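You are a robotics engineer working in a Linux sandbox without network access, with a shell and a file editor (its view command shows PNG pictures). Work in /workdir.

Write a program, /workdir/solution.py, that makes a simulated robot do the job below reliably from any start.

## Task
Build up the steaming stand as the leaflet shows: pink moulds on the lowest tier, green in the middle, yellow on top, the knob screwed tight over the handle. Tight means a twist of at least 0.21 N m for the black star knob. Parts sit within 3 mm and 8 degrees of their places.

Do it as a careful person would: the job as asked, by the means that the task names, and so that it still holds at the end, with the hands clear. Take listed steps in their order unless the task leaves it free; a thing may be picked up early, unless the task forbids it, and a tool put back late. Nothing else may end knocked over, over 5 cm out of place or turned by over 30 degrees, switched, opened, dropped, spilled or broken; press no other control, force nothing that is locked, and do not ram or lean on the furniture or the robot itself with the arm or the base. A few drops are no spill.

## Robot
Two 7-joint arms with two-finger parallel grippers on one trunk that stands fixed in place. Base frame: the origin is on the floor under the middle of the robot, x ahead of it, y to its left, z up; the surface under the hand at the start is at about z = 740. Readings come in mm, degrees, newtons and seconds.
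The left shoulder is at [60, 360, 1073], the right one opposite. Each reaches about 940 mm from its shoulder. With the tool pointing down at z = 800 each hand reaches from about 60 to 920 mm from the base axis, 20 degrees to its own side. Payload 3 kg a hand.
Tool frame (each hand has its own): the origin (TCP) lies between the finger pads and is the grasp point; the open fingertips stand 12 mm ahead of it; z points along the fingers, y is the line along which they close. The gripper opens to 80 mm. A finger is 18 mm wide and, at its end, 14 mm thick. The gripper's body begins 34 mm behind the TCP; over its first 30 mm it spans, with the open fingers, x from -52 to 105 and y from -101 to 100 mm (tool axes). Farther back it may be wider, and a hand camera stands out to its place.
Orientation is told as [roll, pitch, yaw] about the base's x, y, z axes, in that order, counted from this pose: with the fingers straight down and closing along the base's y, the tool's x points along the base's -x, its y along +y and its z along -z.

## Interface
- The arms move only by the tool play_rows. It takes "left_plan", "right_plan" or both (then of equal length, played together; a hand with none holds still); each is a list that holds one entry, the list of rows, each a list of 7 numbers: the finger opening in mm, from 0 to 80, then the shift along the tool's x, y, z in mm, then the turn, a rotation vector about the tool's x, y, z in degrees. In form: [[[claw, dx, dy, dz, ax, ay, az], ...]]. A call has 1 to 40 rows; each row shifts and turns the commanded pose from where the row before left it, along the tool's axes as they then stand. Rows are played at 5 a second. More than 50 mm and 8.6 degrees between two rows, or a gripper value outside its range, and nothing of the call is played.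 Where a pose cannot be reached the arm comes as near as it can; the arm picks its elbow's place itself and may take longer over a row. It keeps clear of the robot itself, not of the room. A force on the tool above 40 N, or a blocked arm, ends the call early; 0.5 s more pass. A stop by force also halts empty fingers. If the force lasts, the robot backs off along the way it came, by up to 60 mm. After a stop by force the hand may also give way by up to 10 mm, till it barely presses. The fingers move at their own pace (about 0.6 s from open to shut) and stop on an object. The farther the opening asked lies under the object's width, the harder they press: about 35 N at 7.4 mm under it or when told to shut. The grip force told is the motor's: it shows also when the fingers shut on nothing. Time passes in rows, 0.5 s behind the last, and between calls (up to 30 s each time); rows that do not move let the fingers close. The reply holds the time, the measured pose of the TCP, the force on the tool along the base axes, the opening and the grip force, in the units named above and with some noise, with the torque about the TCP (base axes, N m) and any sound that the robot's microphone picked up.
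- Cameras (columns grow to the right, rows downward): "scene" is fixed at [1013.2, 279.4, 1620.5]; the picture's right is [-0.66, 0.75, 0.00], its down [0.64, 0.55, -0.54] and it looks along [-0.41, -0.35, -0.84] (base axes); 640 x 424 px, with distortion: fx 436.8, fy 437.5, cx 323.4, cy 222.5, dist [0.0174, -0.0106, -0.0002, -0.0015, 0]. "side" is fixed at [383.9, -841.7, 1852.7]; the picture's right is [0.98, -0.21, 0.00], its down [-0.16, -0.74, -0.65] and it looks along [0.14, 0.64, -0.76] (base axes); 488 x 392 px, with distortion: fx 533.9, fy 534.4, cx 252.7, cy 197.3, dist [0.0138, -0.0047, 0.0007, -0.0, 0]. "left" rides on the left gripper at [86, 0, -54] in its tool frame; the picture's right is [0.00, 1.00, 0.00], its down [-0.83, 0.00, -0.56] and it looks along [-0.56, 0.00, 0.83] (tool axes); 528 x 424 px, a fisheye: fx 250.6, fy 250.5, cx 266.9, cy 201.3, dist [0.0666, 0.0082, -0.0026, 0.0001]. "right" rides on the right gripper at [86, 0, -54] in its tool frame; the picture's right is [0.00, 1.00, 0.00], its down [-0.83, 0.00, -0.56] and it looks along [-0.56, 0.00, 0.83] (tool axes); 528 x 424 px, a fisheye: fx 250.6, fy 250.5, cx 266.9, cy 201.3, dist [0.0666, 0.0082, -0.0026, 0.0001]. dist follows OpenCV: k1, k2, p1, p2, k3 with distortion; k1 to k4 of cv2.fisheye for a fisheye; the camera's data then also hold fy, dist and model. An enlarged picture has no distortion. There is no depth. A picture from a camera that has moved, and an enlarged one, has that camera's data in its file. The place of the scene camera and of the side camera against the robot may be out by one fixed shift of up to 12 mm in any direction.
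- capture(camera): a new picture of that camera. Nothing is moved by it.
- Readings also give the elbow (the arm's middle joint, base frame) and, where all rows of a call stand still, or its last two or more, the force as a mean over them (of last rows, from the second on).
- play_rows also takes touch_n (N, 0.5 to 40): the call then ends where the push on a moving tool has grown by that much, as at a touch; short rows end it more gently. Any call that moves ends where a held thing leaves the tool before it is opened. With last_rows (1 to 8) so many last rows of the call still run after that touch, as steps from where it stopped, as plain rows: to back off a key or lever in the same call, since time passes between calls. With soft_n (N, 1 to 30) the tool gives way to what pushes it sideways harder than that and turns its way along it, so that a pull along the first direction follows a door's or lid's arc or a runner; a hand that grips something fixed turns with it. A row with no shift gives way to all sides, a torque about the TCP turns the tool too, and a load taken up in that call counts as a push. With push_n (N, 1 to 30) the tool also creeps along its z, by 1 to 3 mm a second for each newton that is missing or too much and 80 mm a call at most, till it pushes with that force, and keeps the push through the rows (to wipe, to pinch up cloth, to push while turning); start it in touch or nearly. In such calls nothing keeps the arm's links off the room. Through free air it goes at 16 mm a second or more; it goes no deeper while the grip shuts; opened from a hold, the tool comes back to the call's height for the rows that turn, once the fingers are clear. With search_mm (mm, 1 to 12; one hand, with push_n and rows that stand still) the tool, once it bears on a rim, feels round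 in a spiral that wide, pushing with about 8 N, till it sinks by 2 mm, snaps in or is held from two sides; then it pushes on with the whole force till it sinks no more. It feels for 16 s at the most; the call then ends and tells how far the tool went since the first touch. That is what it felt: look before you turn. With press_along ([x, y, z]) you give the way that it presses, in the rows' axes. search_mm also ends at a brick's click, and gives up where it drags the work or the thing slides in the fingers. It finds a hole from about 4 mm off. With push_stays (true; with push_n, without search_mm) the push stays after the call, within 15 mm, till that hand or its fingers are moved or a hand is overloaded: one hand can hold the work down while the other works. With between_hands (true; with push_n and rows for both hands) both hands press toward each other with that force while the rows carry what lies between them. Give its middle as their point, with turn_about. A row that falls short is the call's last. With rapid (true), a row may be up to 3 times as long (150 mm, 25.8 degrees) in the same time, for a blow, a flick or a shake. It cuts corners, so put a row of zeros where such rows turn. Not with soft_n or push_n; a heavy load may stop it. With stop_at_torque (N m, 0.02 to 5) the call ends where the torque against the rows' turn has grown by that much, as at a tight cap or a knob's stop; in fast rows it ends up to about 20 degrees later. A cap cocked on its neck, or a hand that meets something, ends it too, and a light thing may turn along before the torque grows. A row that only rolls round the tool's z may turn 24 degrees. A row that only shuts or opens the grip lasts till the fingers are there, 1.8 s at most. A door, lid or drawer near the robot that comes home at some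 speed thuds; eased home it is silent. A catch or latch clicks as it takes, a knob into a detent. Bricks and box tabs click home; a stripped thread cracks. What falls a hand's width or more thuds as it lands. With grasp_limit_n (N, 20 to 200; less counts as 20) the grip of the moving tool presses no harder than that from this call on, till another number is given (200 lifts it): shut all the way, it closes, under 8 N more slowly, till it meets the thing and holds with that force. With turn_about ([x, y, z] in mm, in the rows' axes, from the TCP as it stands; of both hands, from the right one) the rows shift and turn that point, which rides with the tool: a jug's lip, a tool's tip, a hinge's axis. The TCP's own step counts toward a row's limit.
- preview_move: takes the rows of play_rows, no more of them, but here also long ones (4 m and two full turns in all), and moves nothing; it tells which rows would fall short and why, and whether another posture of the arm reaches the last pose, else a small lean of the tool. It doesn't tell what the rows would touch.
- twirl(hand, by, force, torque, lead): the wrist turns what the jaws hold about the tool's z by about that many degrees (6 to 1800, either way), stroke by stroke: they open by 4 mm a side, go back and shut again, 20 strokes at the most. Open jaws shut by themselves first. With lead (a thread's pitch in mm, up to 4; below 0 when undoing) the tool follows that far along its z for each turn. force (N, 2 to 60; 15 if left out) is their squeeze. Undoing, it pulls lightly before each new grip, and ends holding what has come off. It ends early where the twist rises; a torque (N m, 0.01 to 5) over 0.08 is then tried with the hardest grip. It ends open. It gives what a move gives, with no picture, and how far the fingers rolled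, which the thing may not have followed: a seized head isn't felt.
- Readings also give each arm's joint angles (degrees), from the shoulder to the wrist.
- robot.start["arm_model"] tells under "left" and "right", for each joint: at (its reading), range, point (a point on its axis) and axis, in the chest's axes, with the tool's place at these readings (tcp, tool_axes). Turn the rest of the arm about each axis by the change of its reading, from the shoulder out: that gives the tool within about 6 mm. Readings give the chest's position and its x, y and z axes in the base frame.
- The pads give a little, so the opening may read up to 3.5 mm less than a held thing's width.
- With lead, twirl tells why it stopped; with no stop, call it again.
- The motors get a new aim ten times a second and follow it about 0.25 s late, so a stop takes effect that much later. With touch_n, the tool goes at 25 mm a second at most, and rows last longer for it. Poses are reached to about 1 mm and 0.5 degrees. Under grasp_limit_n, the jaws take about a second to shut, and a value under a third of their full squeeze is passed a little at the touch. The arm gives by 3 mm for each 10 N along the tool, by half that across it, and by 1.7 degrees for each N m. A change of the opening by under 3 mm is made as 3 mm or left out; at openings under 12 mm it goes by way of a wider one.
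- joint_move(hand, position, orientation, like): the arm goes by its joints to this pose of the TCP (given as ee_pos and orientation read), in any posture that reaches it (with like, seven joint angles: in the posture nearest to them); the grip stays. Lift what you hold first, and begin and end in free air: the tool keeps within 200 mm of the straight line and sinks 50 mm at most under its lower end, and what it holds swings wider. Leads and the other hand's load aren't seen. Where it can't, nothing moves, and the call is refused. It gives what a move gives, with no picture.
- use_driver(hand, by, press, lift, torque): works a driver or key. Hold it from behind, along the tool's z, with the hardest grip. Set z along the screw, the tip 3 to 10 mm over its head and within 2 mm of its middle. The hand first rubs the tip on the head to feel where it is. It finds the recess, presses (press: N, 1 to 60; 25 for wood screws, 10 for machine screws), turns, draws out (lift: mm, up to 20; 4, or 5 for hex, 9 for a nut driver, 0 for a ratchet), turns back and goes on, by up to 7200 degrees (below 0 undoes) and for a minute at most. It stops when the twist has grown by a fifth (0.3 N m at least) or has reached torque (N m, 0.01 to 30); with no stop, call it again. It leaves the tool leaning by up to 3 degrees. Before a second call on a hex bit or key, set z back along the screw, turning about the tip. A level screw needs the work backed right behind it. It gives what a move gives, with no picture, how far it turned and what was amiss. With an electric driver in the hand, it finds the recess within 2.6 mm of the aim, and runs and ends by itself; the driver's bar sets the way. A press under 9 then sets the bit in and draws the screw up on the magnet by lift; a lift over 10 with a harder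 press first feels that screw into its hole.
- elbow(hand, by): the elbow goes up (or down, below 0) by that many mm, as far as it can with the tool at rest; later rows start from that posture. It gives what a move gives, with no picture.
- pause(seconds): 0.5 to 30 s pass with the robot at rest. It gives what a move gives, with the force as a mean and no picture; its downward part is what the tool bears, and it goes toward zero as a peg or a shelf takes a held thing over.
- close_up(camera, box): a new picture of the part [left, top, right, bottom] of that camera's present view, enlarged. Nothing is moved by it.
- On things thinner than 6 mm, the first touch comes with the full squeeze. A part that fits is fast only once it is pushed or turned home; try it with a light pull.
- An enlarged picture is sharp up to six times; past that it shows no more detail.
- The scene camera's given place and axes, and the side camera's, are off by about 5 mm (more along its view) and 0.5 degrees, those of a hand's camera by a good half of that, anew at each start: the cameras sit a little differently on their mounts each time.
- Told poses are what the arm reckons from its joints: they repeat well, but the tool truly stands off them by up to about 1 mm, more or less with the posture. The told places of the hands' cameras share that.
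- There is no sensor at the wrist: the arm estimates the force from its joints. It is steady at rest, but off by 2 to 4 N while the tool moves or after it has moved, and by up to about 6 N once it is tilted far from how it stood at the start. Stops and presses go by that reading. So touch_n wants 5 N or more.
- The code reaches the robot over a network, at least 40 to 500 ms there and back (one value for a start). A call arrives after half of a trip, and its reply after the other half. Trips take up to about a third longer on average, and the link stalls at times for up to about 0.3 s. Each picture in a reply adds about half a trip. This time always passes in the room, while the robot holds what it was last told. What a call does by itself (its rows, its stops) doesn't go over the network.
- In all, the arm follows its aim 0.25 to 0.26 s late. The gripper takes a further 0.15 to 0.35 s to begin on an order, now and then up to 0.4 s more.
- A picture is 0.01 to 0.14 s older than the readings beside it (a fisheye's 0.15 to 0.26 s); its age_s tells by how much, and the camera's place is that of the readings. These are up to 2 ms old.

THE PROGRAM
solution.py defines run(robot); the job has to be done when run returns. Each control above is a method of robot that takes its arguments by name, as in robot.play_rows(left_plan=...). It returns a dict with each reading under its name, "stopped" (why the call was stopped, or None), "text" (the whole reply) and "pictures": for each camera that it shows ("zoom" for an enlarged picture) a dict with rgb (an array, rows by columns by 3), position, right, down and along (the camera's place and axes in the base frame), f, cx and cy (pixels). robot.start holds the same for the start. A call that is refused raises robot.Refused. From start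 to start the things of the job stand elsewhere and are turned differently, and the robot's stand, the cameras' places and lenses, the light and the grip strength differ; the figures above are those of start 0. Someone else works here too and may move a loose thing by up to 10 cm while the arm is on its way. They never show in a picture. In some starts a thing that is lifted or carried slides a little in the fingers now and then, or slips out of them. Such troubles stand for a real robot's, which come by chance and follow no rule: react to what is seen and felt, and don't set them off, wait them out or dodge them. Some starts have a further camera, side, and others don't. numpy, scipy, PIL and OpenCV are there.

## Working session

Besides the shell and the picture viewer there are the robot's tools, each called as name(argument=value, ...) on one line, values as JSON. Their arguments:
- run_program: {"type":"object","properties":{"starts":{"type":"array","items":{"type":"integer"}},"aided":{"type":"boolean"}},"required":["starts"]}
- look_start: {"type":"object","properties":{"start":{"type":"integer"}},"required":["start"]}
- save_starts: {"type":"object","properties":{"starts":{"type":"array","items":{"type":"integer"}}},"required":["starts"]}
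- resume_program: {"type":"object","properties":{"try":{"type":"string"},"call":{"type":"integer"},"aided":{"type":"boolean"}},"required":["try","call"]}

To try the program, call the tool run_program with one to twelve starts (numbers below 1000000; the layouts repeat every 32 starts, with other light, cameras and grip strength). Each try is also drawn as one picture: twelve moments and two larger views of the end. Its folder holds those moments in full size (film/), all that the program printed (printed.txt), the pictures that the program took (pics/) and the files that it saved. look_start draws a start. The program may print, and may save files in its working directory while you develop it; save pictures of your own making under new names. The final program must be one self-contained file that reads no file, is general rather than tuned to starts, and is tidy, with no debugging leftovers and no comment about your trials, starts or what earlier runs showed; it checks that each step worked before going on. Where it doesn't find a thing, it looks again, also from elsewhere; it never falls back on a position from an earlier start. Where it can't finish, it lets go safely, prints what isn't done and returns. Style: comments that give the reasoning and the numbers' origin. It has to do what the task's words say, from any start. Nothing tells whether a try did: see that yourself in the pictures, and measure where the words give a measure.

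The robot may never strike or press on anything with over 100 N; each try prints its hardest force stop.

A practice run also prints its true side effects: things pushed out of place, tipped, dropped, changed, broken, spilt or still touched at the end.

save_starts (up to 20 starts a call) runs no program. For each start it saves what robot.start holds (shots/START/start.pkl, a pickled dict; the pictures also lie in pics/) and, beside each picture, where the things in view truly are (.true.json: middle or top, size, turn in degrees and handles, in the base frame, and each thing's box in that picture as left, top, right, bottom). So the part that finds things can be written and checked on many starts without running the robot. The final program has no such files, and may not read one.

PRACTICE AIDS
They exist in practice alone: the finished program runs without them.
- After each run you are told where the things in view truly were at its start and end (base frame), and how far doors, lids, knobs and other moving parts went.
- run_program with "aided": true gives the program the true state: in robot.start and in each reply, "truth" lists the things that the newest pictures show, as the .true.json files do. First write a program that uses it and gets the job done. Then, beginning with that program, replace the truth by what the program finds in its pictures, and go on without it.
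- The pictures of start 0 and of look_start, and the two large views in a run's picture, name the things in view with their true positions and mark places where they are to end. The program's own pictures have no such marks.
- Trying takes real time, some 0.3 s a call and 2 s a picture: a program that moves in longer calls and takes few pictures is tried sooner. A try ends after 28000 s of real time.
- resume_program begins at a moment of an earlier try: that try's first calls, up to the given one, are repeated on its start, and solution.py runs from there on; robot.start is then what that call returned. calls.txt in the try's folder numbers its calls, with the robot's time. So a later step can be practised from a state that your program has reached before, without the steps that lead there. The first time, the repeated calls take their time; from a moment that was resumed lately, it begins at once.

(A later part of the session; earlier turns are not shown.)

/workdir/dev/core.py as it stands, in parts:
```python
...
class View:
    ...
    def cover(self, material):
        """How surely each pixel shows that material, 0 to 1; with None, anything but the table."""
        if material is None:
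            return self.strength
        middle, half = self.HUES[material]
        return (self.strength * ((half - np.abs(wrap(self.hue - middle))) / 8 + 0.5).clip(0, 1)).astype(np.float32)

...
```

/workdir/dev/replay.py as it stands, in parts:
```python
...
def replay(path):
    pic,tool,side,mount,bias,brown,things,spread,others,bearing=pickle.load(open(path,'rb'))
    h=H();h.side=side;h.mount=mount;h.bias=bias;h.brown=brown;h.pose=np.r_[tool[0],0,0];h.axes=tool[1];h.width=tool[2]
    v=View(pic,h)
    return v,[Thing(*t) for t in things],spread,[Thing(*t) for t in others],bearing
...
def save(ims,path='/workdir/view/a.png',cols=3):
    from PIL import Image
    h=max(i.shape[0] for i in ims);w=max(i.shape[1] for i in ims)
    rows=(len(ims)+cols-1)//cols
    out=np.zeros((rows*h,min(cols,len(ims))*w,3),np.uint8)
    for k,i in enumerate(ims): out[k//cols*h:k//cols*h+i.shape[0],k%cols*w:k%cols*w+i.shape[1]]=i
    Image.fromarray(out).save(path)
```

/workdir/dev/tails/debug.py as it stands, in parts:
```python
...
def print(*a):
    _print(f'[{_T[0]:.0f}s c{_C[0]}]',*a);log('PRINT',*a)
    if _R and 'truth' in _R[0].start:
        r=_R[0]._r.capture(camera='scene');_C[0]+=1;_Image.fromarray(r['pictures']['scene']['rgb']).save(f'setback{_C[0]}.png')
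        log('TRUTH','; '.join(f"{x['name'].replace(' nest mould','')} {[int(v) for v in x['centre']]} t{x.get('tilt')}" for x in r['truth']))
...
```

```bash
cd /workdir; cat dev/src/30_vision.py
```

```text
# ---------------------------------------------------------------------------------------------
# Seeing. Colour tells roughly where a part may be; its outline, laid over the picture's edges,
# tells whether it is there and exactly how it stands.
# ---------------------------------------------------------------------------------------------
# A part's outline is rows of: point, direction of the edge, outward normal of the wall at that
# edge, and when the edge shows clearly: always, with the wall turned away, with it facing us, or
# with the line of sight grazing it.
ALWAYS, AWAY, FACING, GRAZING = range(4)


def loop(points, shows, hollow=False):
    """The outline rows of a closed level curve that runs counter-clockwise."""
    along = np.roll(points, -1, 0) - np.roll(points, 1, 0)
    along /= np.linalg.norm(along, axis=1, keepdims=True)
    return np.c_[points, along, np.cross(along, [0, 0, -1 if hollow else 1]), np.full(len(points), shows)]


def line(start, end, count, outward=(0, 0, 0), shows=ALWAYS):
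    along = np.subtract(end, start) / np.linalg.norm(np.subtract(end, start))
    return np.c_[np.linspace(start, end, count), np.tile([*along, *outward, shows], (count, 1))]


def around(rows, count):
    """The rows, repeated evenly round the part's axis."""
    spins = [turn(z=360 * k / count).T for k in range(count)]
    return np.vstack([np.c_[rows[:, :3] @ s, rows[:, 3:6] @ s, rows[:, 6:9] @ s, rows[:, 9]] for s in spins])


def wall(radius, bottom, top, count):
    """The sides of an upright cylinder."""
    return around(line((radius, 0, bottom + 1), (radius, 0, top - 1), count, (1, 0, 0), GRAZING), 60)


def square(width, z, count):
    return around(line((width / 2, -0.38 * width, z), (width / 2, 0.38 * width, z), count), 4)


def star(radius, z):
    """The knob's lobed outline, with a lobe along x; the valleys lie 7 % deeper."""
    points = circle(radius, z, 64)
    points[:, :2] *= 0.965 + 0.035 * np.cos(np.arange(64) * 2 * np.pi * KNOB_LOBES / 64)[:, None]
    return points


def outlines():
    # A ring is so thin that its upper and lower edges blur together where its wall is in sight.
    ring = np.vstack([loop(circle(RING_OUT, RING_H, 48, RINGS[0]), AWAY),
                      loop(circle(RING_IN, RING_H, 48, RINGS[0]), AWAY, hollow=True)])
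    # The bar's edges are rounded, so that its outline runs 2 mm inside its faces.
    bar = [line((16, y, z), (51, y, z), 12, (0, np.sign(y), 0), shows) for y in (-HANDLE_W / 2, HANDLE_W / 2)
           for z, shows in ((HANDLE_H - 2, AWAY), (2, FACING))]
    bar += [line((HANDLE_L / 2, -6, z), (HANDLE_L / 2, 6, z), 8, (1, 0, 0), shows)
            for z, shows in ((HANDLE_H - 2, AWAY), (2, FACING))]
    # Where the rounding begins, a second edge shows, which must not be taken for the bar's end.
    bar.append(line((HANDLE_L / 2 - 2.4, -6, HANDLE_H - 0.4), (HANDLE_L / 2 - 2.4, 6, HANDLE_H - 0.4), 8))
    return {
        "mould": np.vstack([loop(circle(MOULD_R, MOULD_H, 72), AWAY), wall(MOULD_R, MOULD_FOOT + 1, MOULD_H, 7),
                            loop(circle(MOULD_R, MOULD_FOOT + 1, 72), FACING)]),  # above a 1 mm chamfer
        "tier": np.vstack([around(ring[np.hypot(*ring[:, :2].T) > 27], 4), square(HOLE, HUB_H, 6),
                           loop(circle(HUB_R, HUB_H - 1, 24), AWAY)]),
        "post": np.vstack([loop(circle(STUD_R - 0.9, STUD_TOP, 32), ALWAYS), square(POST, POST_TOP, 8),
                           loop(circle(STUD_R, STUD_TOP - 1, 32), AWAY)]),
        "handle": np.vstack([around(np.vstack(bar), 2), square(HOLE - 0.3, HANDLE_H, 6),
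                             loop(circle(HANDLE_R, HANDLE_H, 24), ALWAYS)]),
        "knob": np.vstack([loop(star(KNOB_R - 2, KNOB_H), ALWAYS), loop(star(KNOB_R, KNOB_H - 2.2), ALWAYS),
                           loop(star(KNOB_R, KNOB_COLLAR), FACING), loop(circle(STUD_R, KNOB_H, 24), ALWAYS)]),
    }


OUTLINES = outlines()


def chroma(rgb):
    """Red against green, and yellow against blue: logarithms of ratios, which shadows leave alone."""
    tone = np.log(cv2.GaussianBlur(rgb.astype(np.float32), (0, 0), 0.8) + 6)
    return np.dstack([tone[..., 0] - tone[..., 1], tone[..., :2].mean(2) - tone[..., 2]])


def sample(image, pixels):
    pixels = pixels.astype(np.float32)
    return cv2.remap(image, pixels[..., 0], pixels[..., 1], cv2.INTER_LINEAR, borderMode=cv2.BORDER_REPLICATE)


def level_grid(low, high, z, step):
    x, y = np.meshgrid(*[np.arange(a, b + 1e-6, step) for a, b in zip(low, high)], indexing="ij")
    return np.dstack([x, y, np.full_like(x, z)])


class View:
    """A picture of a hand's camera, with the hand as it stood."""
    # Each material's bearing in the plane of chroma(), seen from the table's brown: middle and
    # half width. The steel parts and the black knob are both grey.
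    HUES = {"pink": (-35, 32), "green": (172, 24), "yellow": (96, 24), "grey": (235, 24), "wood": (22, 38)}

    def __init__(self, picture, hand):
        self.picture, self.hand, self.rgb = picture, hand, picture["rgb"]
        self.told = (picture["position"] - np.array([0, 0, hand.bias]),
                     np.stack([picture[k] for k in ("right", "down", "along")], 1))
        self.tool = hand.pose[:3].copy(), hand.axes.copy(), hand.width
        tone = np.log(cv2.GaussianBlur(self.rgb.astype(np.float32), (0, 0), 1.0) + 12)
        # Parts differ from their background more surely in colour than in brightness.
        self.tone = 2 * tone - tone.mean(2, keepdims=True)
        self.slopes = np.gradient(self.tone, axis=(1, 0))
        tint = chroma(self.rgb) - hand.brown
        self.strength = ((np.hypot(tint[..., 0], tint[..., 1]) - 0.07) / 0.07).clip(0, 1)
        self.hue = np.degrees(np.arctan2(tint[..., 1], tint[..., 0]))
        # The noodles' coils look like a mould's rim, so edges inside a mould's colour do not count.
        brush = cv2.getStructuringElement(cv2.MORPH_ELLIPSE, (5, 5))
        self.noodles = np.max([cv2.erode(cv2.dilate(self.cover(c), brush), brush, iterations=4) for c in COLOURS], 0)

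    def camera(self, mount=None):
        mount = self.hand.mount if mount is None else mount
        return self.told[0] + self.told[1] @ mount[:3], self.told[1] @ turn(*mount[3:])

    @property
    def eye(self):
        return self.camera()[0]

    def project(self, points, mount=None):
        eye, axes = self.camera(mount)
        local = (points - eye) @ axes
        picture, off = self.picture, np.hypot(local[..., 0], local[..., 1]) + 1e-9
        if picture.get("model") == "fisheye":
            angle = np.arctan2(off, local[..., 2])
            scale = angle * np.polyval([*picture["dist"][::-1], 1], angle ** 2) / off
        else:
            scale = 1 / local[..., 2].clip(1e-3)
        focal = picture["f"], picture.get("fy", picture["f"])
        return local[..., :2] * scale[..., None] * focal + (picture["cx"], picture["cy"])

    def shows(self, points, things=()):
        """Which points lie in the picture, hidden neither by the hand nor by the things."""
        eye, axes = self.camera()
        pixels, rays = self.project(points), eye - points
        length = np.linalg.norm(rays, axis=-1)
        seen = (pixels > 4).all(-1) & (pixels < np.array(self.rgb.shape[1::-1]) - 5).all(-1)
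        seen &= -rays @ axes[:, 2] > 0.52 * length  # the fisheye's circle ends 60 degrees out
        at, tool, width = self.tool
        start, inverse = (points - at) @ tool, 1 / (rays @ tool + 1e-9)
        for low, high in hand_boxes(width)[[0, *range(-6, 0)]]:
            enter, leave = (low - start) * inverse, (high - start) * inverse
            seen &= np.minimum(enter, leave).max(-1).clip(0.02) > np.maximum(enter, leave).min(-1)
        for thing in things:
            start, way = (points - thing.at) @ thing.axes, rays @ thing.axes + 1e-9
            # Rings and the stand's foot are so flat that they hide next to nothing.
            for x, y, radius, bottom, top in (row for row in SOLIDS[thing.kind] if row[4] - row[3] > FOOT_H + 1):
                first, last = np.sort([(z - start[..., 2]) / way[..., 2] for z in (bottom, top)], 0).clip(0, 1)
                off, level = start[..., :2] - (x, y), way[..., :2]
                nearest = (-(off * level).sum(-1) / (level ** 2).sum(-1)).clip(first, last)
                through = np.linalg.norm(off + nearest[..., None] * level, axis=-1) < radius - 0.3
                seen &= ~(through & ((last - first) * length > 2))
        return seen

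    def cover(self, material):
        """How surely each pixel shows that material, 0 to 1; with None, anything but the table."""
        if material is None:
            return self.strength
        middle, half = self.HUES[material]
        return (self.strength * ((half - np.abs(wrap(self.hue - middle))) / 8 + 0.5).clip(0, 1)).astype(np.float32)

    def outline(self, things, others=None):
        """The things' edges that show from here: points and directions. With others, hidden ones are left out."""
        rows = [np.c_[t.points(o[:, :3]), o[:, 3:6] @ t.axes.T, o[:, 6:9] @ t.axes.T, o[:, 9]]
                for t in things for o in [OUTLINES[t.kind]]]
        rows = np.vstack(rows)
        rays = self.eye - rows[:, :3]
        facing = (rays * rows[:, 6:9]).sum(1) / np.linalg.norm(rays, axis=1)
        grazing = abs(facing) < 0.053 * np.linalg.norm(np.cross(rays, rows[:, 3:6]), axis=1) / np.linalg.norm(rays, axis=1)
        rows = rows[np.choose(rows[:, 9].astype(int), [True, facing < 0.04, facing > 0.1, grazing])]
        if others is not None:
            # The cylinders that stand for a handle or a knob are too coarse to tell what they hide of it.
            rows = rows[self.shows(rows[:, :3], [*others, *(t for t in things if t.kind not in ("handle", "knob"))])]
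        return rows[:, :3], rows[:, 3:6]

    def edges(self, points, along, reach):
        """Searches across the outline for edges that run like it, up to reach pixels away.

        Returns the points' pixels and normals, and for steps along each normal the offset and
        the weight of an edge (0 where there is none).
        """
        pixels = self.project(points)
        run = self.project(points + 0.05 * along) - pixels
        normals = run[:, ::-1] * (1, -1) / np.linalg.norm(run, axis=1, keepdims=True)
        steps = np.arange(-2 * int(reach) - 3, 2 * int(reach) + 4) / 2
        track = pixels[:, None] + normals[:, None] * steps[:, None]
        dx, dy = (sample(slope, track) for slope in self.slopes)
        nx, ny = normals[:, 0, None, None], normals[:, 1, None, None]
        across, askew = np.linalg.norm(dx * nx + dy * ny, axis=2), np.linalg.norm(dx * ny - dy * nx, axis=2)
        across = cv2.GaussianBlur(across, (5, 1), 1.0)
        before, here, after = across[:, :-2], across[:, 1:-1], across[:, 2:]
        # 0.012 per pixel is about what the pictures' grain reaches.
        peak = (here > before) & (here >= after) & (here > 0.012) & (here > 1.7 * askew[:, 1:-1])
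        peak &= sample(self.noodles, track[:, 1:-1]) < 0.5
        offsets = steps[1:-1] + 0.25 * (after - before) / np.where(peak, 2 * here - before - after, np.inf)
        return pixels, normals, offsets, peak * here / (here + 0.03)


def shifted(things, pivot, shift, spin):
    return [t.moved(pivot + shift + spin @ (t.at - pivot), spin @ t.axes) for t in things]


def sweep(view, things, reach, turns):
    """Slides and turns the things, as one, over the table; returns them where their outline fits best."""
    step, middle = 1.25, things[0].at
    points, _ = view.outline(things)
    z = np.median(points[:, 2])

    def flat(points):
        return (view.eye + (points - view.eye) * ((z - view.eye[2]) / (points[:, 2:] - view.eye[2])))[:, :2]

    size = int(np.linalg.norm(flat(points) - middle[:2], axis=1).max() / step) + 8
    slide = int(reach / step)
    half = (size + slide) * step
    tone = sample(view.tone, view.project(level_grid(middle[:2] - half, middle[:2] + half, z, step)))
    dx, dy = np.gradient(tone, axis=(0, 1))
    # Doubled angles make an edge count the same whichever side is the brighter.
    field = np.dstack([(dx * dx - dy * dy).sum(2), (2 * dx * dy).sum(2)])
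    field = cv2.GaussianBlur(field / ((dx * dx + dy * dy).sum(2, keepdims=True) + 0.04 ** 2), (0, 0), 0.8)
    best = (-np.inf, things)
    for angle in turns:
        turned = shifted(things, middle, 0, turn(z=angle))
        points, along = view.outline(turned)
        run = flat(points + along) - flat(points)
        double = 2 * np.arctan2(run[:, 1], run[:, 0])
        cells = np.round((flat(points) - middle[:2]) / step).astype(int).clip(-size, size) + size
        pattern = np.zeros((2 * size + 1, 2 * size + 1, 2), np.float32)
        np.add.at(pattern, tuple(cells.T), -np.c_[np.cos(double), np.sin(double)] / len(points))
        scores = cv2.matchTemplate(field, pattern, cv2.TM_CCORR)
        if scores.max() > best[0]:
            cell = np.array(np.unravel_index(scores.argmax(), scores.shape))
            best = (scores.max(), shifted(turned, middle, np.r_[(cell - slide) * step, 0], np.eye(3)))
    return best[1]


@dataclass
class Fit:
    """Where the things are, which share of their outline has an edge under it, and how much of it is in sight."""
    things: list
    match: float = 0.0
    sight: float = 0.0
    pairs: tuple = ()  # the matched points in the first thing's axes, their pixels and their normals

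    @property
    def thing(self):
        return self.things[0]


def fit(view, things, spread, others=(), bearing=0.0, play=0.45):
    """Moves the things, as one, onto the picture's edges.

    spread tells how far off they may be: along x, y, z and about x, y, z, with x at that bearing.
    An edge matches within a pixel or within play, by default what the parts' sizes are good to.
    """
    spread, basis, moved = np.array(spread, float) + 1e-3, turn(z=bearing), np.zeros(6)
    trials = np.random.default_rng(0).uniform(-1, 1, (2500, 6))
    trials[0] = 0
    # First a search among many trial poses, which neighbouring edges cannot lead astray; then
    # least squares on the nearest edges.
    for share, scale in ((1, 0), (0.5, 0), (0.25, 0), (0, 3), (0, 2), (0, 1.4), (0, 1), (0, 1)):
        points, along = view.outline(things, others)
        if len(points) < 12:
            return Fit(things)
        pivot = things[0].points(OUTLINES[things[0].kind][:, :3].mean(0))
        ways = [np.tile(axis, (len(points), 1)) for axis in basis.T]
        ways += [np.radians(np.cross(axis, points - pivot)) for axis in basis.T]
        flow = np.stack([view.project(points + 0.1 * way) - view.project(points) for way in ways], -1) * 10 * spread
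        reach = min(share * np.abs(flow).sum(2).max() / 1.5, 120) + 2 * scale + 2
        pixels, normals, offsets, weights = view.edges(points, along, reach)
        local = (points - things[0].at) @ things[0].axes
        gain = (flow * normals[..., None]).sum(1)
        if share:
            moves = share * gain @ trials.T
            blur = max(0.22 * moves.std(), 0.8) * 2
            ramp = np.arange(-int(2 * blur), int(2 * blur) + 1)
            padded = np.pad(weights, ((0, 0), (ramp[-1], ramp[-1])))
            near = np.max([padded[:, k:k + weights.shape[1]] * np.exp(-0.5 * (r / blur) ** 2)
                           for k, r in enumerate(ramp)], 0)
            cells = np.round(2 * moves + weights.shape[1] // 2).astype(int).clip(0, weights.shape[1] - 1)
            scores = np.take_along_axis(near, cells, 1).mean(0) - 0.01 * ((moved + share * trials) ** 2).sum(1)
            change = share * trials[scores.argmax()]
        else:
            nearest = (weights / (1 + (offsets / scale) ** 2)).argmax(1)[:, None]
            offset, weight = (np.take_along_axis(a, nearest, 1)[:, 0] for a in (offsets, weights))
            trust = weight / (1 + (offset / scale) ** 2)
            change = np.linalg.solve(gain.T @ (trust[:, None] * gain) + 4 * np.eye(6),
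                                     gain.T @ (trust * offset) - 4 * moved)
        moved += change
        change *= spread
        things = shifted(things, pivot, basis @ change[:3], turn(*basis @ change[3:]))
    pixel = np.linalg.norm(pivot - view.eye) / view.picture["f"]
    hit = (weight > 0) & (np.abs(offset) < max(1.0, play / pixel))
    return Fit(things, hit.mean(), len(points) / len(view.outline(things)[0]),
               (local[hit], (pixels + offset[:, None] * normals)[hit], normals[hit]))


def solve_mount(sightings, height):
    """How a camera truly sits on its hand, from views of one tier at a known height.

    Returns the mount, how much too high the arm tells its own place, and the largest
    disagreement that is left between the views.
    """
    first = sightings[0][1].thing

    def misses(x):
        mount, slips = x[:6], x[10:].reshape(-1, 3)
        # The mount is off by some 4 mm and 0.3 degrees, each told pose by a quarter of a millimetre.
        rows = [mount / (4, 4, 6, 0.3, 0.3, 0.3), [(x[8] - height) / 1.5], slips.ravel() / 0.25]
        for (view, found), slip in zip(sightings, slips):
            local, pixels, normals = found.pairs
            yaw = x[9] + 90 * np.round((found.thing.yaw - x[9]) / 90)
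            points = x[6:9] + slip + local @ turn(z=yaw).T
            rows.append(((view.project(points, mount) - pixels) * normals).sum(1) / 2)
        return np.concatenate(rows)

    x = least_squares(misses, np.r_[np.zeros(6), first.at, first.yaw, np.zeros(3 * len(sightings))]).x
    return x[:6], x[8] - height, np.abs(x[10:]).max()


# How each part is searched for: its material, the height and radius of its patch of colour, how
# much of that patch it fills at least, how far it may lie from the patch's middle, and its turns.
LOOKS = {
    "mould": (None, 20, 24, 0.55, 12, [0]),
    "tier": ("grey", 3, 76, 0.16, 36, range(0, 90, 4)),
    "handle": ("wood", 12, 48, 0.08, 30, range(0, 180, 5)),
    "knob": ("grey", 18, 13, 0.45, 10, range(0, 45, 9)),
}
# The least share of a part's outline that must match. The true part gives 0.7 or more.
SURE = {"mould": 0.45, "tier": 0.58, "handle": 0.55, "knob": 0.55, "post": 0.5, "stand": 0.62}


def patches(view, material, z, radius, fill, known, count):
    """The middles of the best patches of that material on bare table, outside the known things."""
    step = 3.0
    grid = level_grid(view.eye[:2] - 390, view.eye[:2] + 390, z, step)
    rays = view.eye - grid
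    # Seen more than 55 degrees from above, parts hide each other and their outlines flatten.
    free = view.shows(grid, known) & (np.hypot(rays[..., 0], rays[..., 1]) < 1.43 * rays[..., 2])
    cover = sample(view.cover(material), view.project(grid)) * free

    def total(image, reach):
        ticks = np.arange(-int(reach / step), int(reach / step) + 1) * step
        disc = (np.hypot(*np.meshgrid(ticks, ticks)) <= reach).astype(np.float32)
        return cv2.filter2D(image.astype(np.float32), -1, disc, borderType=cv2.BORDER_CONSTANT), disc.sum()

    inside, area = total(cover, radius)
    (near, near_area), (far, far_area) = total(cover, radius + 14), total(cover, radius + 26)
    score, middles = inside / area - 0.7 * (far - near) / (far_area - near_area), []
    score[(grid[..., :2] < WORKSPACE[0]).any(2) | (grid[..., :2] > WORKSPACE[1]).any(2)] = -1
    while len(middles) < count and score.max() > fill:
        middles.append(grid[np.unravel_index(score.argmax(), score.shape)])
        score[np.linalg.norm(grid - middles[-1], axis=2) < 1.3 * radius + 10] = -1
    return middles


def tinted(view, thing, others=()):
    """The share of the thing's top that shows its own colour."""
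    rim, _ = view.outline([thing], others)
    if thing.kind == "tier":
        top = thing.points(np.vstack([circle((RING_IN + RING_OUT) / 2, RING_H, 12, ring) for ring in RINGS]))
    else:
        middle = thing.points([0, 0, OUTLINES[thing.kind][0, 2]])
        top = middle + 0.7 * (rim - middle)
    top = top[view.shows(top, others)]
    cover = view.cover(thing.colour or LOOKS[thing.kind][0])
    return sample(cover, view.project(top)[None]).mean() if len(top) else 0.0


def find_near(view, guess, reach, others=()):
    """The part as it lies within reach of the guess, or None."""
    turns = LOOKS[guess.kind][-1]
    found = fit(view, sweep(view, [guess], reach, turns), (3, 3, 0, 0, 0, 5 * (len(turns) > 1)), others)
    sure = found.sight > 0.45 and found.match > SURE[guess.kind] and tinted(view, found.thing, others) > 0.4
    return found.thing if sure else None


def fit_askew(view, mould, reach, others):
    """The best fit of a mould that may lean by up to 25 degrees, as when it is caught on something."""
    middle = mould.points([0, 0, MOULD_H])
    starts = [shifted([mould], middle, 0, turn(*lean)) for lean in circle(17, 0, 6)] + [sweep(view, [mould], reach, [0])]
    return max((fit(view, start, (5, 5, 5, 10, 10, 0), others, play=0.6) for start in starts), key=lambda f: f.match)


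def find_askew(view, guess, reach, others):
    """A mould that may be caught on its ring, as an upright one at the guess's height; or None."""
    found = fit_askew(view, guess, reach, others)
    if found.sight < 0.45 or found.match < SURE["mould"] or tinted(view, found.thing, others) < 0.4:
        return None
    # One picture tells the line of sight to its top far better than the distance.
    ray = found.thing.points([0, 0, MOULD_H]) - view.eye
    top = view.eye + ray * (guess.at[2] + MOULD_H - view.eye[2]) / ray[2]
    return guess.moved(top - (0, 0, MOULD_H))


def seated(view, mould, others, level_tier):
    """Whether the mould lies in its ring, as far as this picture shows it."""
    found = fit(view, [mould], (3, 3, 0, 0, 0, 0), others, play=0.6)
    if found.sight < 0.45:
        return True
    # An empty ring has much the same outline; only the colour tells them apart.
    tint, off = tinted(view, found.thing, others), np.linalg.norm(found.thing.at - mould.at)
    log("seated", mould.colour, found.match, found.sight, tint, off)
    if found.match < SURE["mould"] or tint < 0.4 or off > 2.6:
        return False
    return not level_tier or found.match > 0.7 or fit_askew(view, mould, 8, others).match < found.match + 0.2


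def spot(view, kind, colour, count, known):
    """Up to count parts of that kind and colour that lie upright on the table and are not yet known."""
    material, height, radius, fill, reach, _ = LOOKS[kind]
    found = []
    for middle in patches(view, colour or material, TABLE + height, radius, fill, known, count + 5):
        guess, closer = Thing(kind, np.r_[middle[:2], TABLE], colour=colour), view
        if len(found) == count or overlaps(guess, known + found):
            continue
        if kind in ("handle", "knob"):  # other things look much like these unless they are enlarged
            closer = view.hand.look(circle(radius + reach, middle[2], 12, middle))
        thing = find_near(closer, guess, reach, known)
        if thing and not overlaps(thing, known + found):
            found.append(thing)
    return found


def overlaps(thing, others):
    """Whether the thing's middle lies within one of the others."""
    return any((np.hypot(*(c[:, :2] - thing.at[:2]).T) < c[:, 2]).any() for c in map(Thing.cylinders, others))
```

```bash
cd /workdir; cat dev/debug.py; echo ------; cat dev/replay.py; echo ------; cat dev/ev.sh; echo -----; cat dev/ed.py; echo ----; cat dev/build.sh
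```

```text
------
import sys,pickle,numpy as np,cv2
sys.path.insert(0,'/workdir/dev')
from core import *
import core
np.set_printoptions(suppress=True,precision=2,linewidth=170)
class H: pass
def replay(path):
    pic,tool,side,mount,bias,brown,things,spread,others,bearing=pickle.load(open(path,'rb'))
    h=H();h.side=side;h.mount=mount;h.bias=bias;h.brown=brown;h.pose=np.r_[tool[0],0,0];h.axes=tool[1];h.width=tool[2]
    v=View(pic,h)
    return v,[Thing(*t) for t in things],spread,[Thing(*t) for t in others],bearing
def over(v,things,others=None,scale=2,box=None,text='',pts=None):
    im=(255*(v.rgb/255.)**0.6).astype(np.uint8)
    im=cv2.resize(im,None,fx=scale,fy=scale,interpolation=cv2.INTER_CUBIC)
    P=v.outline(things,others)[0] if pts is None else pts
    for u,w in (v.project(P)+0.5)*scale-0.5:
        if abs(u)<5000 and abs(w)<5000: cv2.circle(im,(int(u*8),int(w*8)),10,(0,255,255),-1,cv2.LINE_AA,3)
    if box is not None:
        l,t,r,b=[int(x*scale) for x in box];im=im[t:b,l:r].copy()
    cv2.putText(im,text,(4,18),0,0.55,(255,255,0),1,cv2.LINE_AA)
    return im
def save(ims,path='/workdir/view/a.png',cols=3):
    from PIL import Image
    h=max(i.shape[0] for i in ims);w=max(i.shape[1] for i in ims)
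    rows=(len(ims)+cols-1)//cols
    out=np.zeros((rows*h,min(cols,len(ims))*w,3),np.uint8)
    for k,i in enumerate(ims): out[k//cols*h:k//cols*h+i.shape[0],k%cols*w:k%cols*w+i.shape[1]]=i
    Image.fromarray(out).save(path)
------
#!/bin/bash
# ev.sh RUNDIR : the steps on the loose tiers with what the truth showed
grep -E "WATCH|mould end|^== (adv|sli|ins|rel|scr)|PRINT|SOUND|^left|^slid|^twist|^twirl|^PEEK" $1/log.txt | awk '/slide_on/{f=1} f' | sed 's/base \[[^]]*\] [-0-9.]*//; s/tier:/T/g; s/WATCH//; s/ t=.*//' | grep -vE "BAD.*[gy][0-3]:dz(9|10|11|12) t[012] dyaw0" | grep -v "== adv" | awk '{k=$0; sub(/c[0-9]+/,"",k); gsub(/ dyaw0/,"",k)} k!=p {print} {p=k}' | cut -c1-170
-----
M='/workdir/dev/src/20_motion.py';V='/workdir/dev/src/30_vision.py';J='/workdir/dev/src/40_job.py';P='/workdir/dev/src/10_parts.py'
def sub(path, old, new):
    s=open(path).read()
    assert s.count(old)==1, (path, old[:70], s.count(old))
    open(path,'w').write(s.replace(old,new))
def between(path, start, end, new):
    s=open(path).read()
    assert s.count(start)==1, (start, s.count(start))
    a=s.index(start);b=s.index(end,a+1)
    open(path,'w').write(s[:a]+new+s[b:])
----
#!/bin/bash
# build.sh [tails...]
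cd /workdir
cat dev/src/*.py > dev/core.py
cp dev/core.py solution.py
for t in "$@"; do cat dev/tails/$t.py >> solution.py; done
python3 -c "import ast;ast.parse(open('solution.py').read())" && wc -l solution.pycat: dev/debug.py: No such file or directory
```

```bash
cd /workdir; cat dev/tails/debug.py; ls dev dev/tails; for s in 12 13; do grep -E "^twirl|^twist|PEEK|== scr|== tig" runs/043_start$s/log.txt | cut -c1-200; done
```

```text
import time as _time, pickle as _pickle, os as _os
from PIL import Image as _Image
np.set_printoptions(suppress=True,precision=2,linewidth=170)
_LOG=open('log.txt','w');_N=[0];_C=[0];_T=[0.0];_QUIET=[0]
def log(*a):
    _print(*[round(float(x),2) if isinstance(x,(float,np.floating)) else x for x in a],file=_LOG,flush=True)
_print=print
def print(*a):
    _print(f'[{_T[0]:.0f}s c{_C[0]}]',*a);log('PRINT',*a)
    if _R and 'truth' in _R[0].start:
        r=_R[0]._r.capture(camera='scene');_C[0]+=1;_Image.fromarray(r['pictures']['scene']['rgb']).save(f'setback{_C[0]}.png')
        log('TRUTH','; '.join(f"{x['name'].replace(' nest mould','')} {[int(v) for v in x['centre']]} t{x.get('tilt')}" for x in r['truth']))
_R=[]
def _tt(t): return (t.kind,t.at,t.axes,t.colour)
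def _dump(name,view,things,spread,others,bearing):
    h=view.hand
    _pickle.dump((view.picture,view.tool,h.side,h.mount,h.bias,h.brown,[_tt(t) for t in things],spread,[_tt(t) for t in others],bearing),open(name,'wb'))
_fit=fit
def fit(view,things,spread,others=(),bearing=0.0,**k):
    f=_fit(view,things,spread,others,bearing,**k)
    raw=view.picture.get('model')=='fisheye'
    if raw and _QUIET[0]: return f
    _N[0]+=1;n=_N[0]
    log(f'fit {n}',view.hand.side,things[0].name,len(things),'m',float(f.match),'s',float(f.sight),'at',f.thing.at,'yaw',float(f.thing.yaw),'lean',float(f.thing.lean),'d',f.thing.at-things[0].at)
    im=(255*(view.rgb/255.)**0.75).astype(np.uint8).copy()
    for u,w in view.project(view.outline(f.things,others)[0]):
        if abs(u)<3000 and abs(w)<3000: cv2.circle(im,(int(u*8),int(w*8)),8,(255,0,0),-1,cv2.LINE_AA,3)
    cv2.putText(im,f'{n} {things[0].name} {f.match:.2f} {f.sight:.2f}',(4,34),0,0.6,(0,255,255),1,cv2.LINE_AA)
    _Image.fromarray(im).save(f'fit{n:03d}.jpg',quality=85)
    _dump(f'fit{n:03d}.pkl',view,things,spread,others,bearing)
    return f
_review=Job.review
def _r(self,view):
    _N[0]+=1;n=_N[0];_dump(f'view{n:03d}.pkl',view,self.loose,None,self.stand,0)
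    _QUIET[0]=1;t=_time.process_time();_review(self,view);_QUIET[0]=0
    log(f'view {n}',view.hand.side,view.eye,'missing',self.missing(),'cpu',_time.process_time()-t)
Job.review=_r
_play=Hand.play
def _p(self,rows,**o):
    r='?'
    try: r=_play(self,rows,**o);return r
    finally: log(f'  play c{_C[0]}',self.side,len(rows),{k:v for k,v in o.items() if k!='press_along'} or '','->',self.pose,'w',float(self.width),'F',self.force,'J',np.round(self.joints).astype(int),(r or '')[:230].replace('the force on the tool changed by as much as was asked; the commanded pose now lies on','TOUCH@').split('@')[0])
Hand.play=_p
_move=Hand.move
def _m(self,*goals,**o):
    P=[self.pose]
    for g in goals:
        c=g-P[-1];P+=list(np.linspace(P[-1],g,int(max(np.linalg.norm(c[:3])/20,np.hypot(*c[3:])/8))+2)[1:])
    pred=self.arm.follow(self.joints,np.array(P)[None])[0][0,-1]
    r=_move(self,*goals,**o)
    if not r and goals and (np.abs(pred-self.joints).max()>8 or np.abs(goals[-1]-self.pose).max()>2): log('   PRED',np.round(pred-self.joints),'miss',self.pose-goals[-1])
    return r
Hand.move=_m
_W={}
_SEEN={}
def _moves(T):
    for x in T:
        c=np.array(x['centre'],float);old=_SEEN.setdefault(x['name'],[])
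        if c[2]>770 and 'base' not in x['name']: continue
        d=min([np.linalg.norm(c-o) for o in old],default=0)
        if d>5 or not old:
            if old and ('mould' not in x['name'] or len(old)>=4) and ('tier' not in x['name'] or len(old)>=2): log(f'   NEWPLACE c{_C[0]} t={_T[0]:.0f}',x['name'],c,'tilt',x.get('tilt'),'nearest old',float(d))
            old.append(c)
def _watch(T):
    _moves(T)
    b=[x for x in T if 'base' in x['name']]
    if not b: return
    c=np.array(b[0]['centre']);out=[];bad=''
    for x in T:
        d=np.array(x['centre'])-c
        if np.hypot(*d[:2])>85 or x is b[0] or x['centre'][2]<770: continue
        n=x['name'].split()[0 if 'mould' in x['name'] else -1]
        if 'mould' in x['name']:
            dz=x['centre'][2]-dict(pink=775,green=821,yellow=867)[n]
            if dz>15: continue
            a=np.degrees(np.arctan2(d[1],d[0]))-b[0]['yaw'];q=int(a%360//90);key=(n,q)
            dy=wrap(x['yaw']-b[0]['yaw']-_W.get(key,x['yaw']-b[0]['yaw']));_W[key]=x['yaw']-b[0]['yaw']
            if abs(dz)>2.5 or x['tilt']>6: bad=' BAD'
            if abs(dy)>2.5 or abs(dz)>2.5 or x['tilt']>6: out.append(f"{n[0]}{q}:dz{dz:.0f} t{x['tilt']} dyaw{dy:.0f}")
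        elif np.hypot(*d[:2])<5: out.append(f"{n}:z{x['centre'][2]:.0f} t{x['tilt']} y{wrap(x['yaw']-b[0]['yaw'],90):.0f}")
    log(f'   WATCH c{_C[0]}{bad} base',c[:2],b[0]['yaw'],' | '.join(out))
class _Robot:
    def __init__(s,r): s._r=r;s.start=r.start;s.Refused=r.Refused;s.last=None;s.n=0;s.t0=_time.time()
    def __getattr__(s,k):
        f=getattr(s._r,k)
        def g(**a):
            s.n+=1
            if s.n>1000 or _time.time()-s.t0>1500: raise SystemExit('guard: too long')
            _C[0]+=1;r=f(**a);_T[0]=r.get('clock',_T[0]);s.last=r
            if k not in('play_rows','capture','close_up') or 'search_mm' in a or 'stop_at_torque' in a: log('   CALL',k,{x:y for x,y in a.items() if 'plan' not in x},'|',r['stopped'],'|',' '.join(l for l in r['text'].split('\n') if not l.startswith(('left_','right_','chest','clock')))[:500])
            if k in('capture','close_up') and 'truth' in r: _watch(r['truth'])
            snd=[l for l in r['text'].split('\n') if 'sound' in l.lower() or 'heard' in l.lower()]
            if snd: log('   SOUND',snd)
            return r
        return g
def _state(J):
    return dict(stand=[_tt(t) for t in J.stand],loose=[_tt(t) for t in J.loose],span=J.span,setbacks=J.setbacks,
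                hands=[{k:(_tt(v) if isinstance(v,Thing) else v.__dict__ if k=='arm' else v) for k,v in h.__dict__.items() if k!='robot'} for h in J.hands])
def _restore(robot,path):
    S=_pickle.load(open(path,'rb'));J=Job.__new__(Job);J.robot=robot;J.span=S['span'];J.setbacks=S.get('setbacks',0);J.tried=[]
    J.stand=[Thing(*t) for t in S['stand']];J.loose=[Thing(*t) for t in S['loose']];J.hands=[]
    for d in S['hands']:
        h=Hand.__new__(Hand);h.__dict__.update(d);h.robot=robot
        h.arm=Linkage.__new__(Linkage);h.arm.__dict__.update(d['arm']);h.held=d['held'] and Thing(*d['held']);J.hands.append(h)
    _C[0]=int(path.split('state')[-1].split('.')[0])
    return J
def _mark(name):
    f=getattr(Job,name)
    def g(self,*a,**k):
        _pickle.dump(_state(self),open(f'state{_C[0]}.pkl','wb'))
        log(f'== {name} c{_C[0]} t={_T[0]:.0f}',*[(x.name,x.at) if isinstance(x,Thing) else x.side if isinstance(x,Hand) else x for x in a[:2]])
        return f(self,*a,**k)
    setattr(Job,name,g)
for _n in ('advance','free_hands','pick','screw_on','slide_on','relay','inspect'): _mark(_n)
_run=run
def run(robot):
    _R.append(_Robot(robot));_moves(robot.start.get('truth',[]));_run(_R[0])
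def _peek(label):
    if _R and 'truth' in _R[0].start:
        r=_R[0].capture(camera='scene');log('PEEK',label,[(x['centre'],x['yaw'],x['tilt'],{k:v for k,v in x.items() if k not in('name','centre','yaw','tilt','size','box','foot_top_z')}) for x in r['truth'] if 'knob' in x['name']])
def _after(cls,name):
    f=getattr(cls,name)
    def g(self,*a,**k):
        r=f(self,*a,**k);_peek(name);return r
    setattr(cls,name,g)
_after(Hand,'twirl');_after(Job,'tighten')
PATIENCE=2
dev:
ba.py
ba2.pkl
ba2.py
bak
build.sh
core.py
det.pkl
dims.py
dry.sh
ed.py
ev.sh
fake.py
hand.py
kin.py
knobs.pkl
knobs.py
lib0.py
meas.py
meas2.py
mj
mont.py
mounts.pkl
replay.py
sheet.py
src
t_arm.py
t_askew.py
t_cal.py
t_col.py
t_cov.py
t_det.py
t_mould.py
t_plan.py
t_seated.py
t_stand.py
tails
util.py

dev/tails:
debug.py
exp.py
gather.py
t2.py
t3.py
t4.py
t6.py
t7.py
t8.py
== screw_on c316 t=713 left
twirl {'stopped': None, 'clock': 783.3, 'fingers rolled': 960.0, 'strokes': 6}
PEEK twirl []
twirl {'stopped': None, 'clock': 843.5, 'fingers rolled': 900.0, 'strokes': 6}
PEEK twirl []
twirl {'stopped': 'it turns too hard, or the strokes slip, at about 0.32 N m', 'clock': 893.5, 'fingers rolled': 325.0, 'strokes': 6}
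PEEK twirl []
twist 0.3 -0.21
PEEK tighten []
== screw_on c299 t=628 right
twirl {'stopped': None, 'clock': 700.3, 'fingers rolled': 1010.0, 'strokes': 7}
PEEK twirl []
twirl {'stopped': None, 'clock': 761.9, 'fingers rolled': 890.0, 'strokes': 6}
PEEK twirl []
twirl {'stopped': 'it turns too hard, or the strokes slip, at about 0.40 N m', 'clock': 815.4, 'fingers rolled': 272.0, 'strokes': 6}
PEEK twirl []
twist 0.53 0.05
PEEK tighten []
```

```bash
cd /workdir; cp -r dev/src dev/bak/src_c10; cat > dev/t_mask.py <<'EOF'
from replay import *
cases=[('045_start17',231,'green'),('043_start11',153,'green'),('040_start1',153,'green'),('040_start9',149,'green')]
ims=[];ms=[]
for r,n,c in cases:
    v,things,spread,others,b=replay(f'/workdir/runs/{r}/fit{n:03d}.pkl')
    print(r,v.rgb.shape,v.eye,v.picture['f'],[t.name for t in things])
    s=480/max(v.rgb.shape[:2])
    ims.append(cv2.resize(v.rgb,None,fx=s,fy=s,interpolation=cv2.INTER_AREA))
    m=np.dstack([v.cover('pink'),v.cover('green'),v.cover('yellow')])
    ms.append(cv2.resize((m*255).astype(np.uint8),None,fx=s,fy=s,interpolation=cv2.INTER_AREA))
save(ims+ms,cols=4)
EOF
cd dev; python3 t_mask.py
```

```text
045_start17 (528, 528, 3) [ 622.55   48.98 1103.34] 599.6 ['tier', 'yellow mould', 'yellow mould', 'yellow mould', 'yellow mould']
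043_start11 (528, 528, 3) [ 607.68  134.42 1066.84] 626.5 ['tier', 'green mould', 'green mould', 'green mould', 'green mould']
040_start1 (528, 528, 3) [ 691.86 -161.91  985.06] 400.7 ['tier', 'green mould', 'green mould', 'green mould']
040_start9 (528, 528, 3) [683.62   5.84 988.22] 408.5 ['tier', 'green mould', 'green mould', 'green mould']
```

View /workdir/view/a.png

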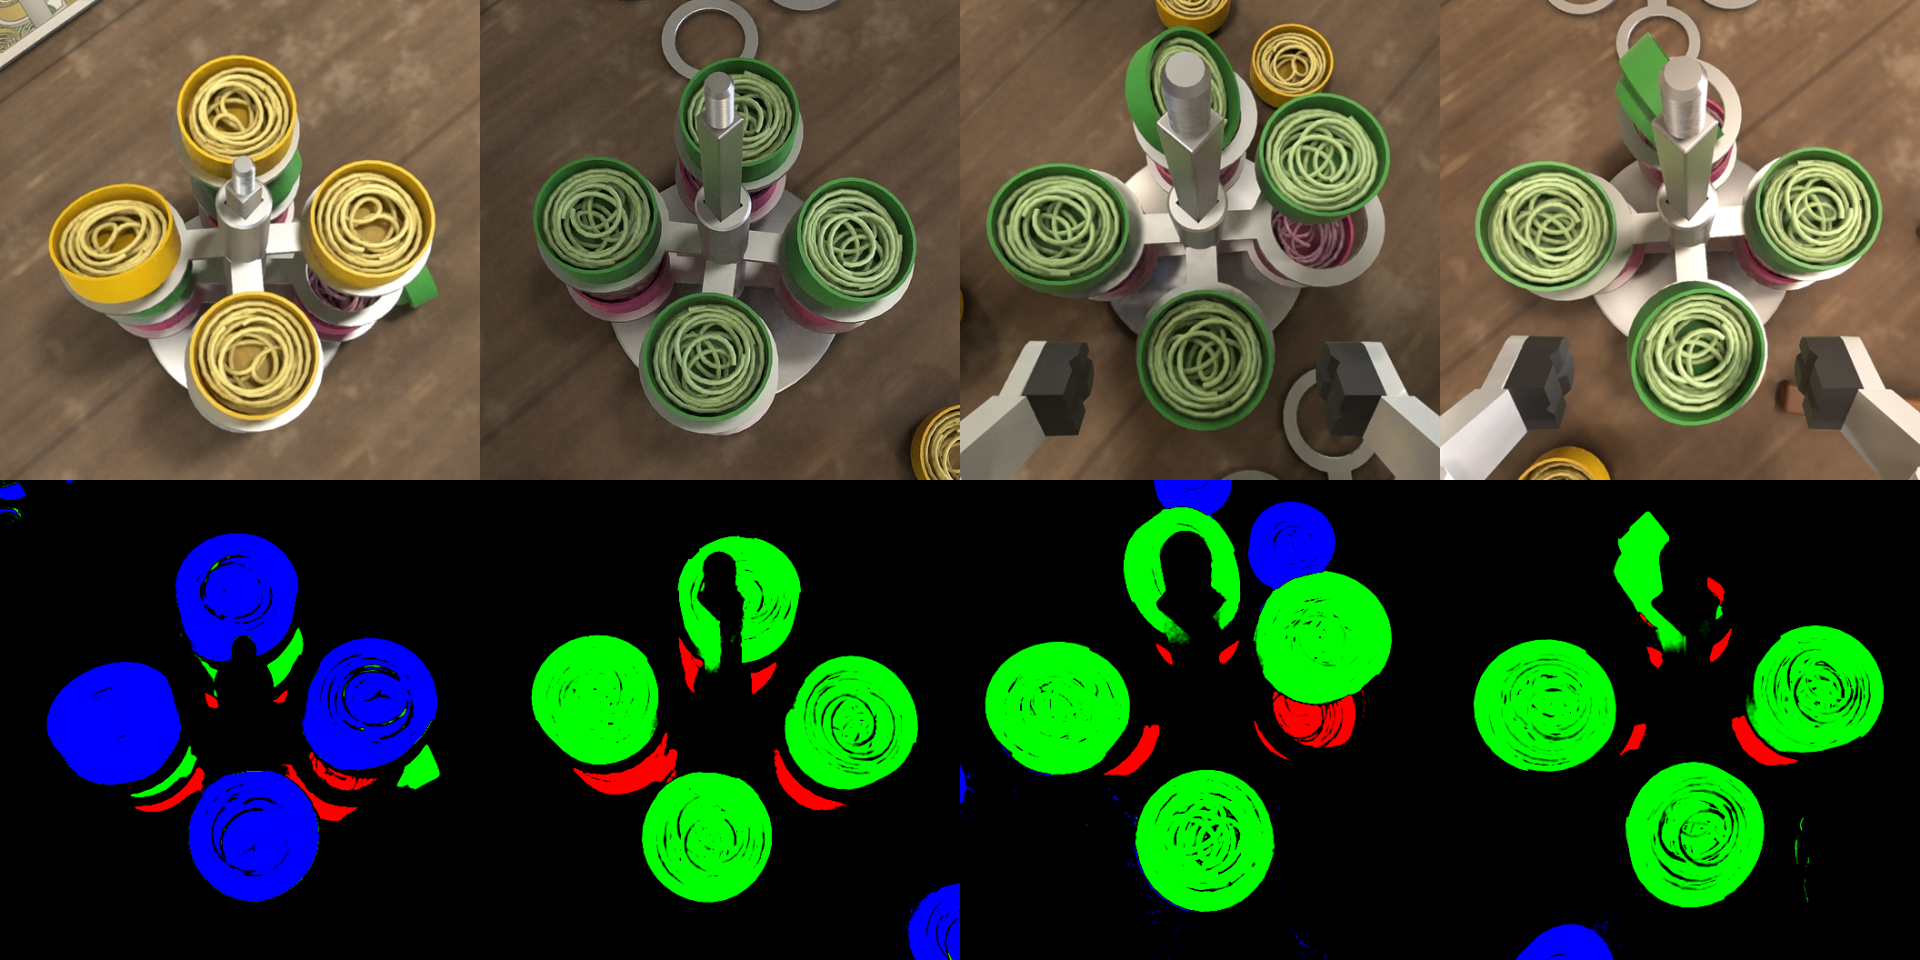

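```bash
cd /workdir; grep -nE "NEWPLACE|PRINT|^fit|^view" runs/032_start8/log.txt | tail -25 | cut -c1-170; grep -nE "NEWPLACE|PRINT" runs/035_start1/log.txt | tail -12 | cut -c1-170; ls runs/032_start8/pics | tail -8; ls runs/035_start1/pics | tail -5
```

```text
1945:fit 833 right tier 4 m 0.25 s 0.34 at [389.89 259.57 860.  ] yaw 43.55 lean 1.11 d [1.88 3.45 0.  ]
1950:fit 834 left tier 4 m 0.31 s 0.11 at [836.11 576.52 860.  ] yaw -2.6 lean 0.69 d [-0.19  1.3   0.  ]
1951:fit 835 left tier 4 m 0.24 s 0.8 at [728.66 370.7  860.  ] yaw 40.45 lean 1.28 d [2.87 0.48 0.  ]
1952:fit 836 left tier 4 m 0.35 s 0.12 at [942.11 472.16 860.  ] yaw -23.25 lean 0.54 d [0.57 0.94 0.  ]
1953:fit 837 left tier 4 m 0.21 s 0.31 at [716.63 511.09 860.  ] yaw -0.52 lean 0.39 d [2.34 2.63 0.  ]
1957:fit 838 right tier 4 m 0.37 s 0.66 at [ 719.53 -100.21  860.  ] yaw -5.89 lean 0.87 d [-0.47  0.56  0.  ]
1958:fit 839 right tier 4 m 0.0 s 0.1 at [ 679.96 -631.27  860.  ] yaw 21.78 lean 0.09 d [-0.3  -0.25  0.  ]
1959:fit 840 right tier 4 m 0.14 s 0.57 at [ 665.48 -524.47  860.  ] yaw 3.25 lean 1.19 d [ 0.73 -0.7   0.  ]
1960:fit 841 right tier 4 m 0.47 s 0.37 at [726.09 -23.02 860.  ] yaw -5.05 lean 2.01 d [-0.17 -1.    0.  ]
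1964:fit 842 left tier 4 m 0.28 s 0.71 at [724.27 328.09 860.  ] yaw -30.45 lean 0.8 d [ 1.31 -0.17  0.  ]
1965:fit 843 left tier 4 m 0.34 s 0.33 at [839.05 596.56 860.  ] yaw 33.07 lean 1.28 d [-1.42 -0.95  0.  ]
1966:fit 844 left tier 4 m 0.19 s 0.72 at [676.51 480.2  860.  ] yaw -42.19 lean 0.93 d [-0.46  2.7   0.  ]
1967:fit 845 left tier 4 m 0.16 s 0.46 at [559.64 535.86 860.01] yaw -32.22 lean 2.14 d [-1.08  0.1   0.01]
1971:fit 846 right tier 4 m 0.23 s 0.65 at [ 707.58 -101.51  860.01] yaw -15.68 lean 2.24 d [ 2.4  -0.16  0.01]
1972:fit 847 right tier 4 m 0.17 s 0.69 at [ 729.49 -560.95  860.01] yaw 2.55 lean 2.52 d [-0.94 -2.6   0.01]
1973:fit 848 right tier 4 m 0.15 s 0.45 at [ 647.43 -567.5   860.  ] yaw 2.79 lean 0.67 d [ 1.5 -1.9  0. ]
1974:fit 849 right tier 4 m 0.43 s 0.33 at [726.29 -22.46 860.  ] yaw -6.01 lean 0.85 d [ 2.11 -1.11  0.  ]
1977:fit 850 right tier 4 m 0.34 s 0.59 at [ 269.17 -144.88  860.  ] yaw 34.12 lean 0.44 d [-1.68 -4.09  0.  ]
1978:fit 851 right tier 4 m 0.18 s 0.3 at [ 564.76 -395.5   860.  ] yaw -43.03 lean 1.28 d [4.17 3.78 0.  ]
1982:fit 852 left tier 4 m 0.18 s 0.37 at [492.86 465.19 860.  ] yaw 43.74 lean 0.51 d [1.87 3.39 0.  ]
1983:fit 853 left tier 4 m 0.27 s 0.17 at [230.54  83.58 860.  ] yaw -8.52 lean 1.14 d [0.29 0.28 0.  ]
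1984:fit 854 left tier 4 m 0.26 s 0.41 at [228.49 251.94 860.  ] yaw 7.4 lean 1.6 d [-0.51 -1.36  0.  ]
1985:fit 855 left tier 4 m 0.18 s 0.66 at [398.62 419.32 860.  ] yaw 1.24 lean 0.34 d [-1.37 -0.23  0.  ]
1986:PRINT Setback: the stand cannot be found.
1992:PRINT Not done, because the stand cannot be found. Still to go on: 1 x yellow mould, 1 x handle, 1 x knob.
375:PRINT Setback: a green mould does not sit in its ring.
414:   NEWPLACE c199 t=395 green nest mould [536. 129. 767.] tilt 90 nearest old 117.26
417:PRINT Setback: the green mould is no longer where it was seen.
481:PRINT Setback: the fingers shut to 26 mm, not on the green mould.
488:   NEWPLACE c228 t=447 green nest mould [530. 141. 767.] tilt 90 nearest old 13.42
523:PRINT Setback: the fingers shut to 26 mm, not on the green mould.
530:   NEWPLACE c244 t=470 green nest mould [518. 150. 767.] tilt 90 nearest old 15.0
577:PRINT Setback: the green mould is no longer where it was seen.
645:PRINT Setback: the green mould is no longer where it was seen.
694:PRINT Setback: the green mould does not sit in the fingers as it should.
712:PRINT Not done, because the green mould does not sit in the fingers as it should. Still to go on: 1 x tier, 1 x green mould, 4 x yellow mould, 1 x handle, 1 x knob.
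942_right.json
942_right.png
945_left.json
945_left.png
946_scene.json
946_scene.png
950_scene.json
950_scene.png
351_left.png
352_zoom.json
352_zoom.png
360_scene.json
360_scene.png
```

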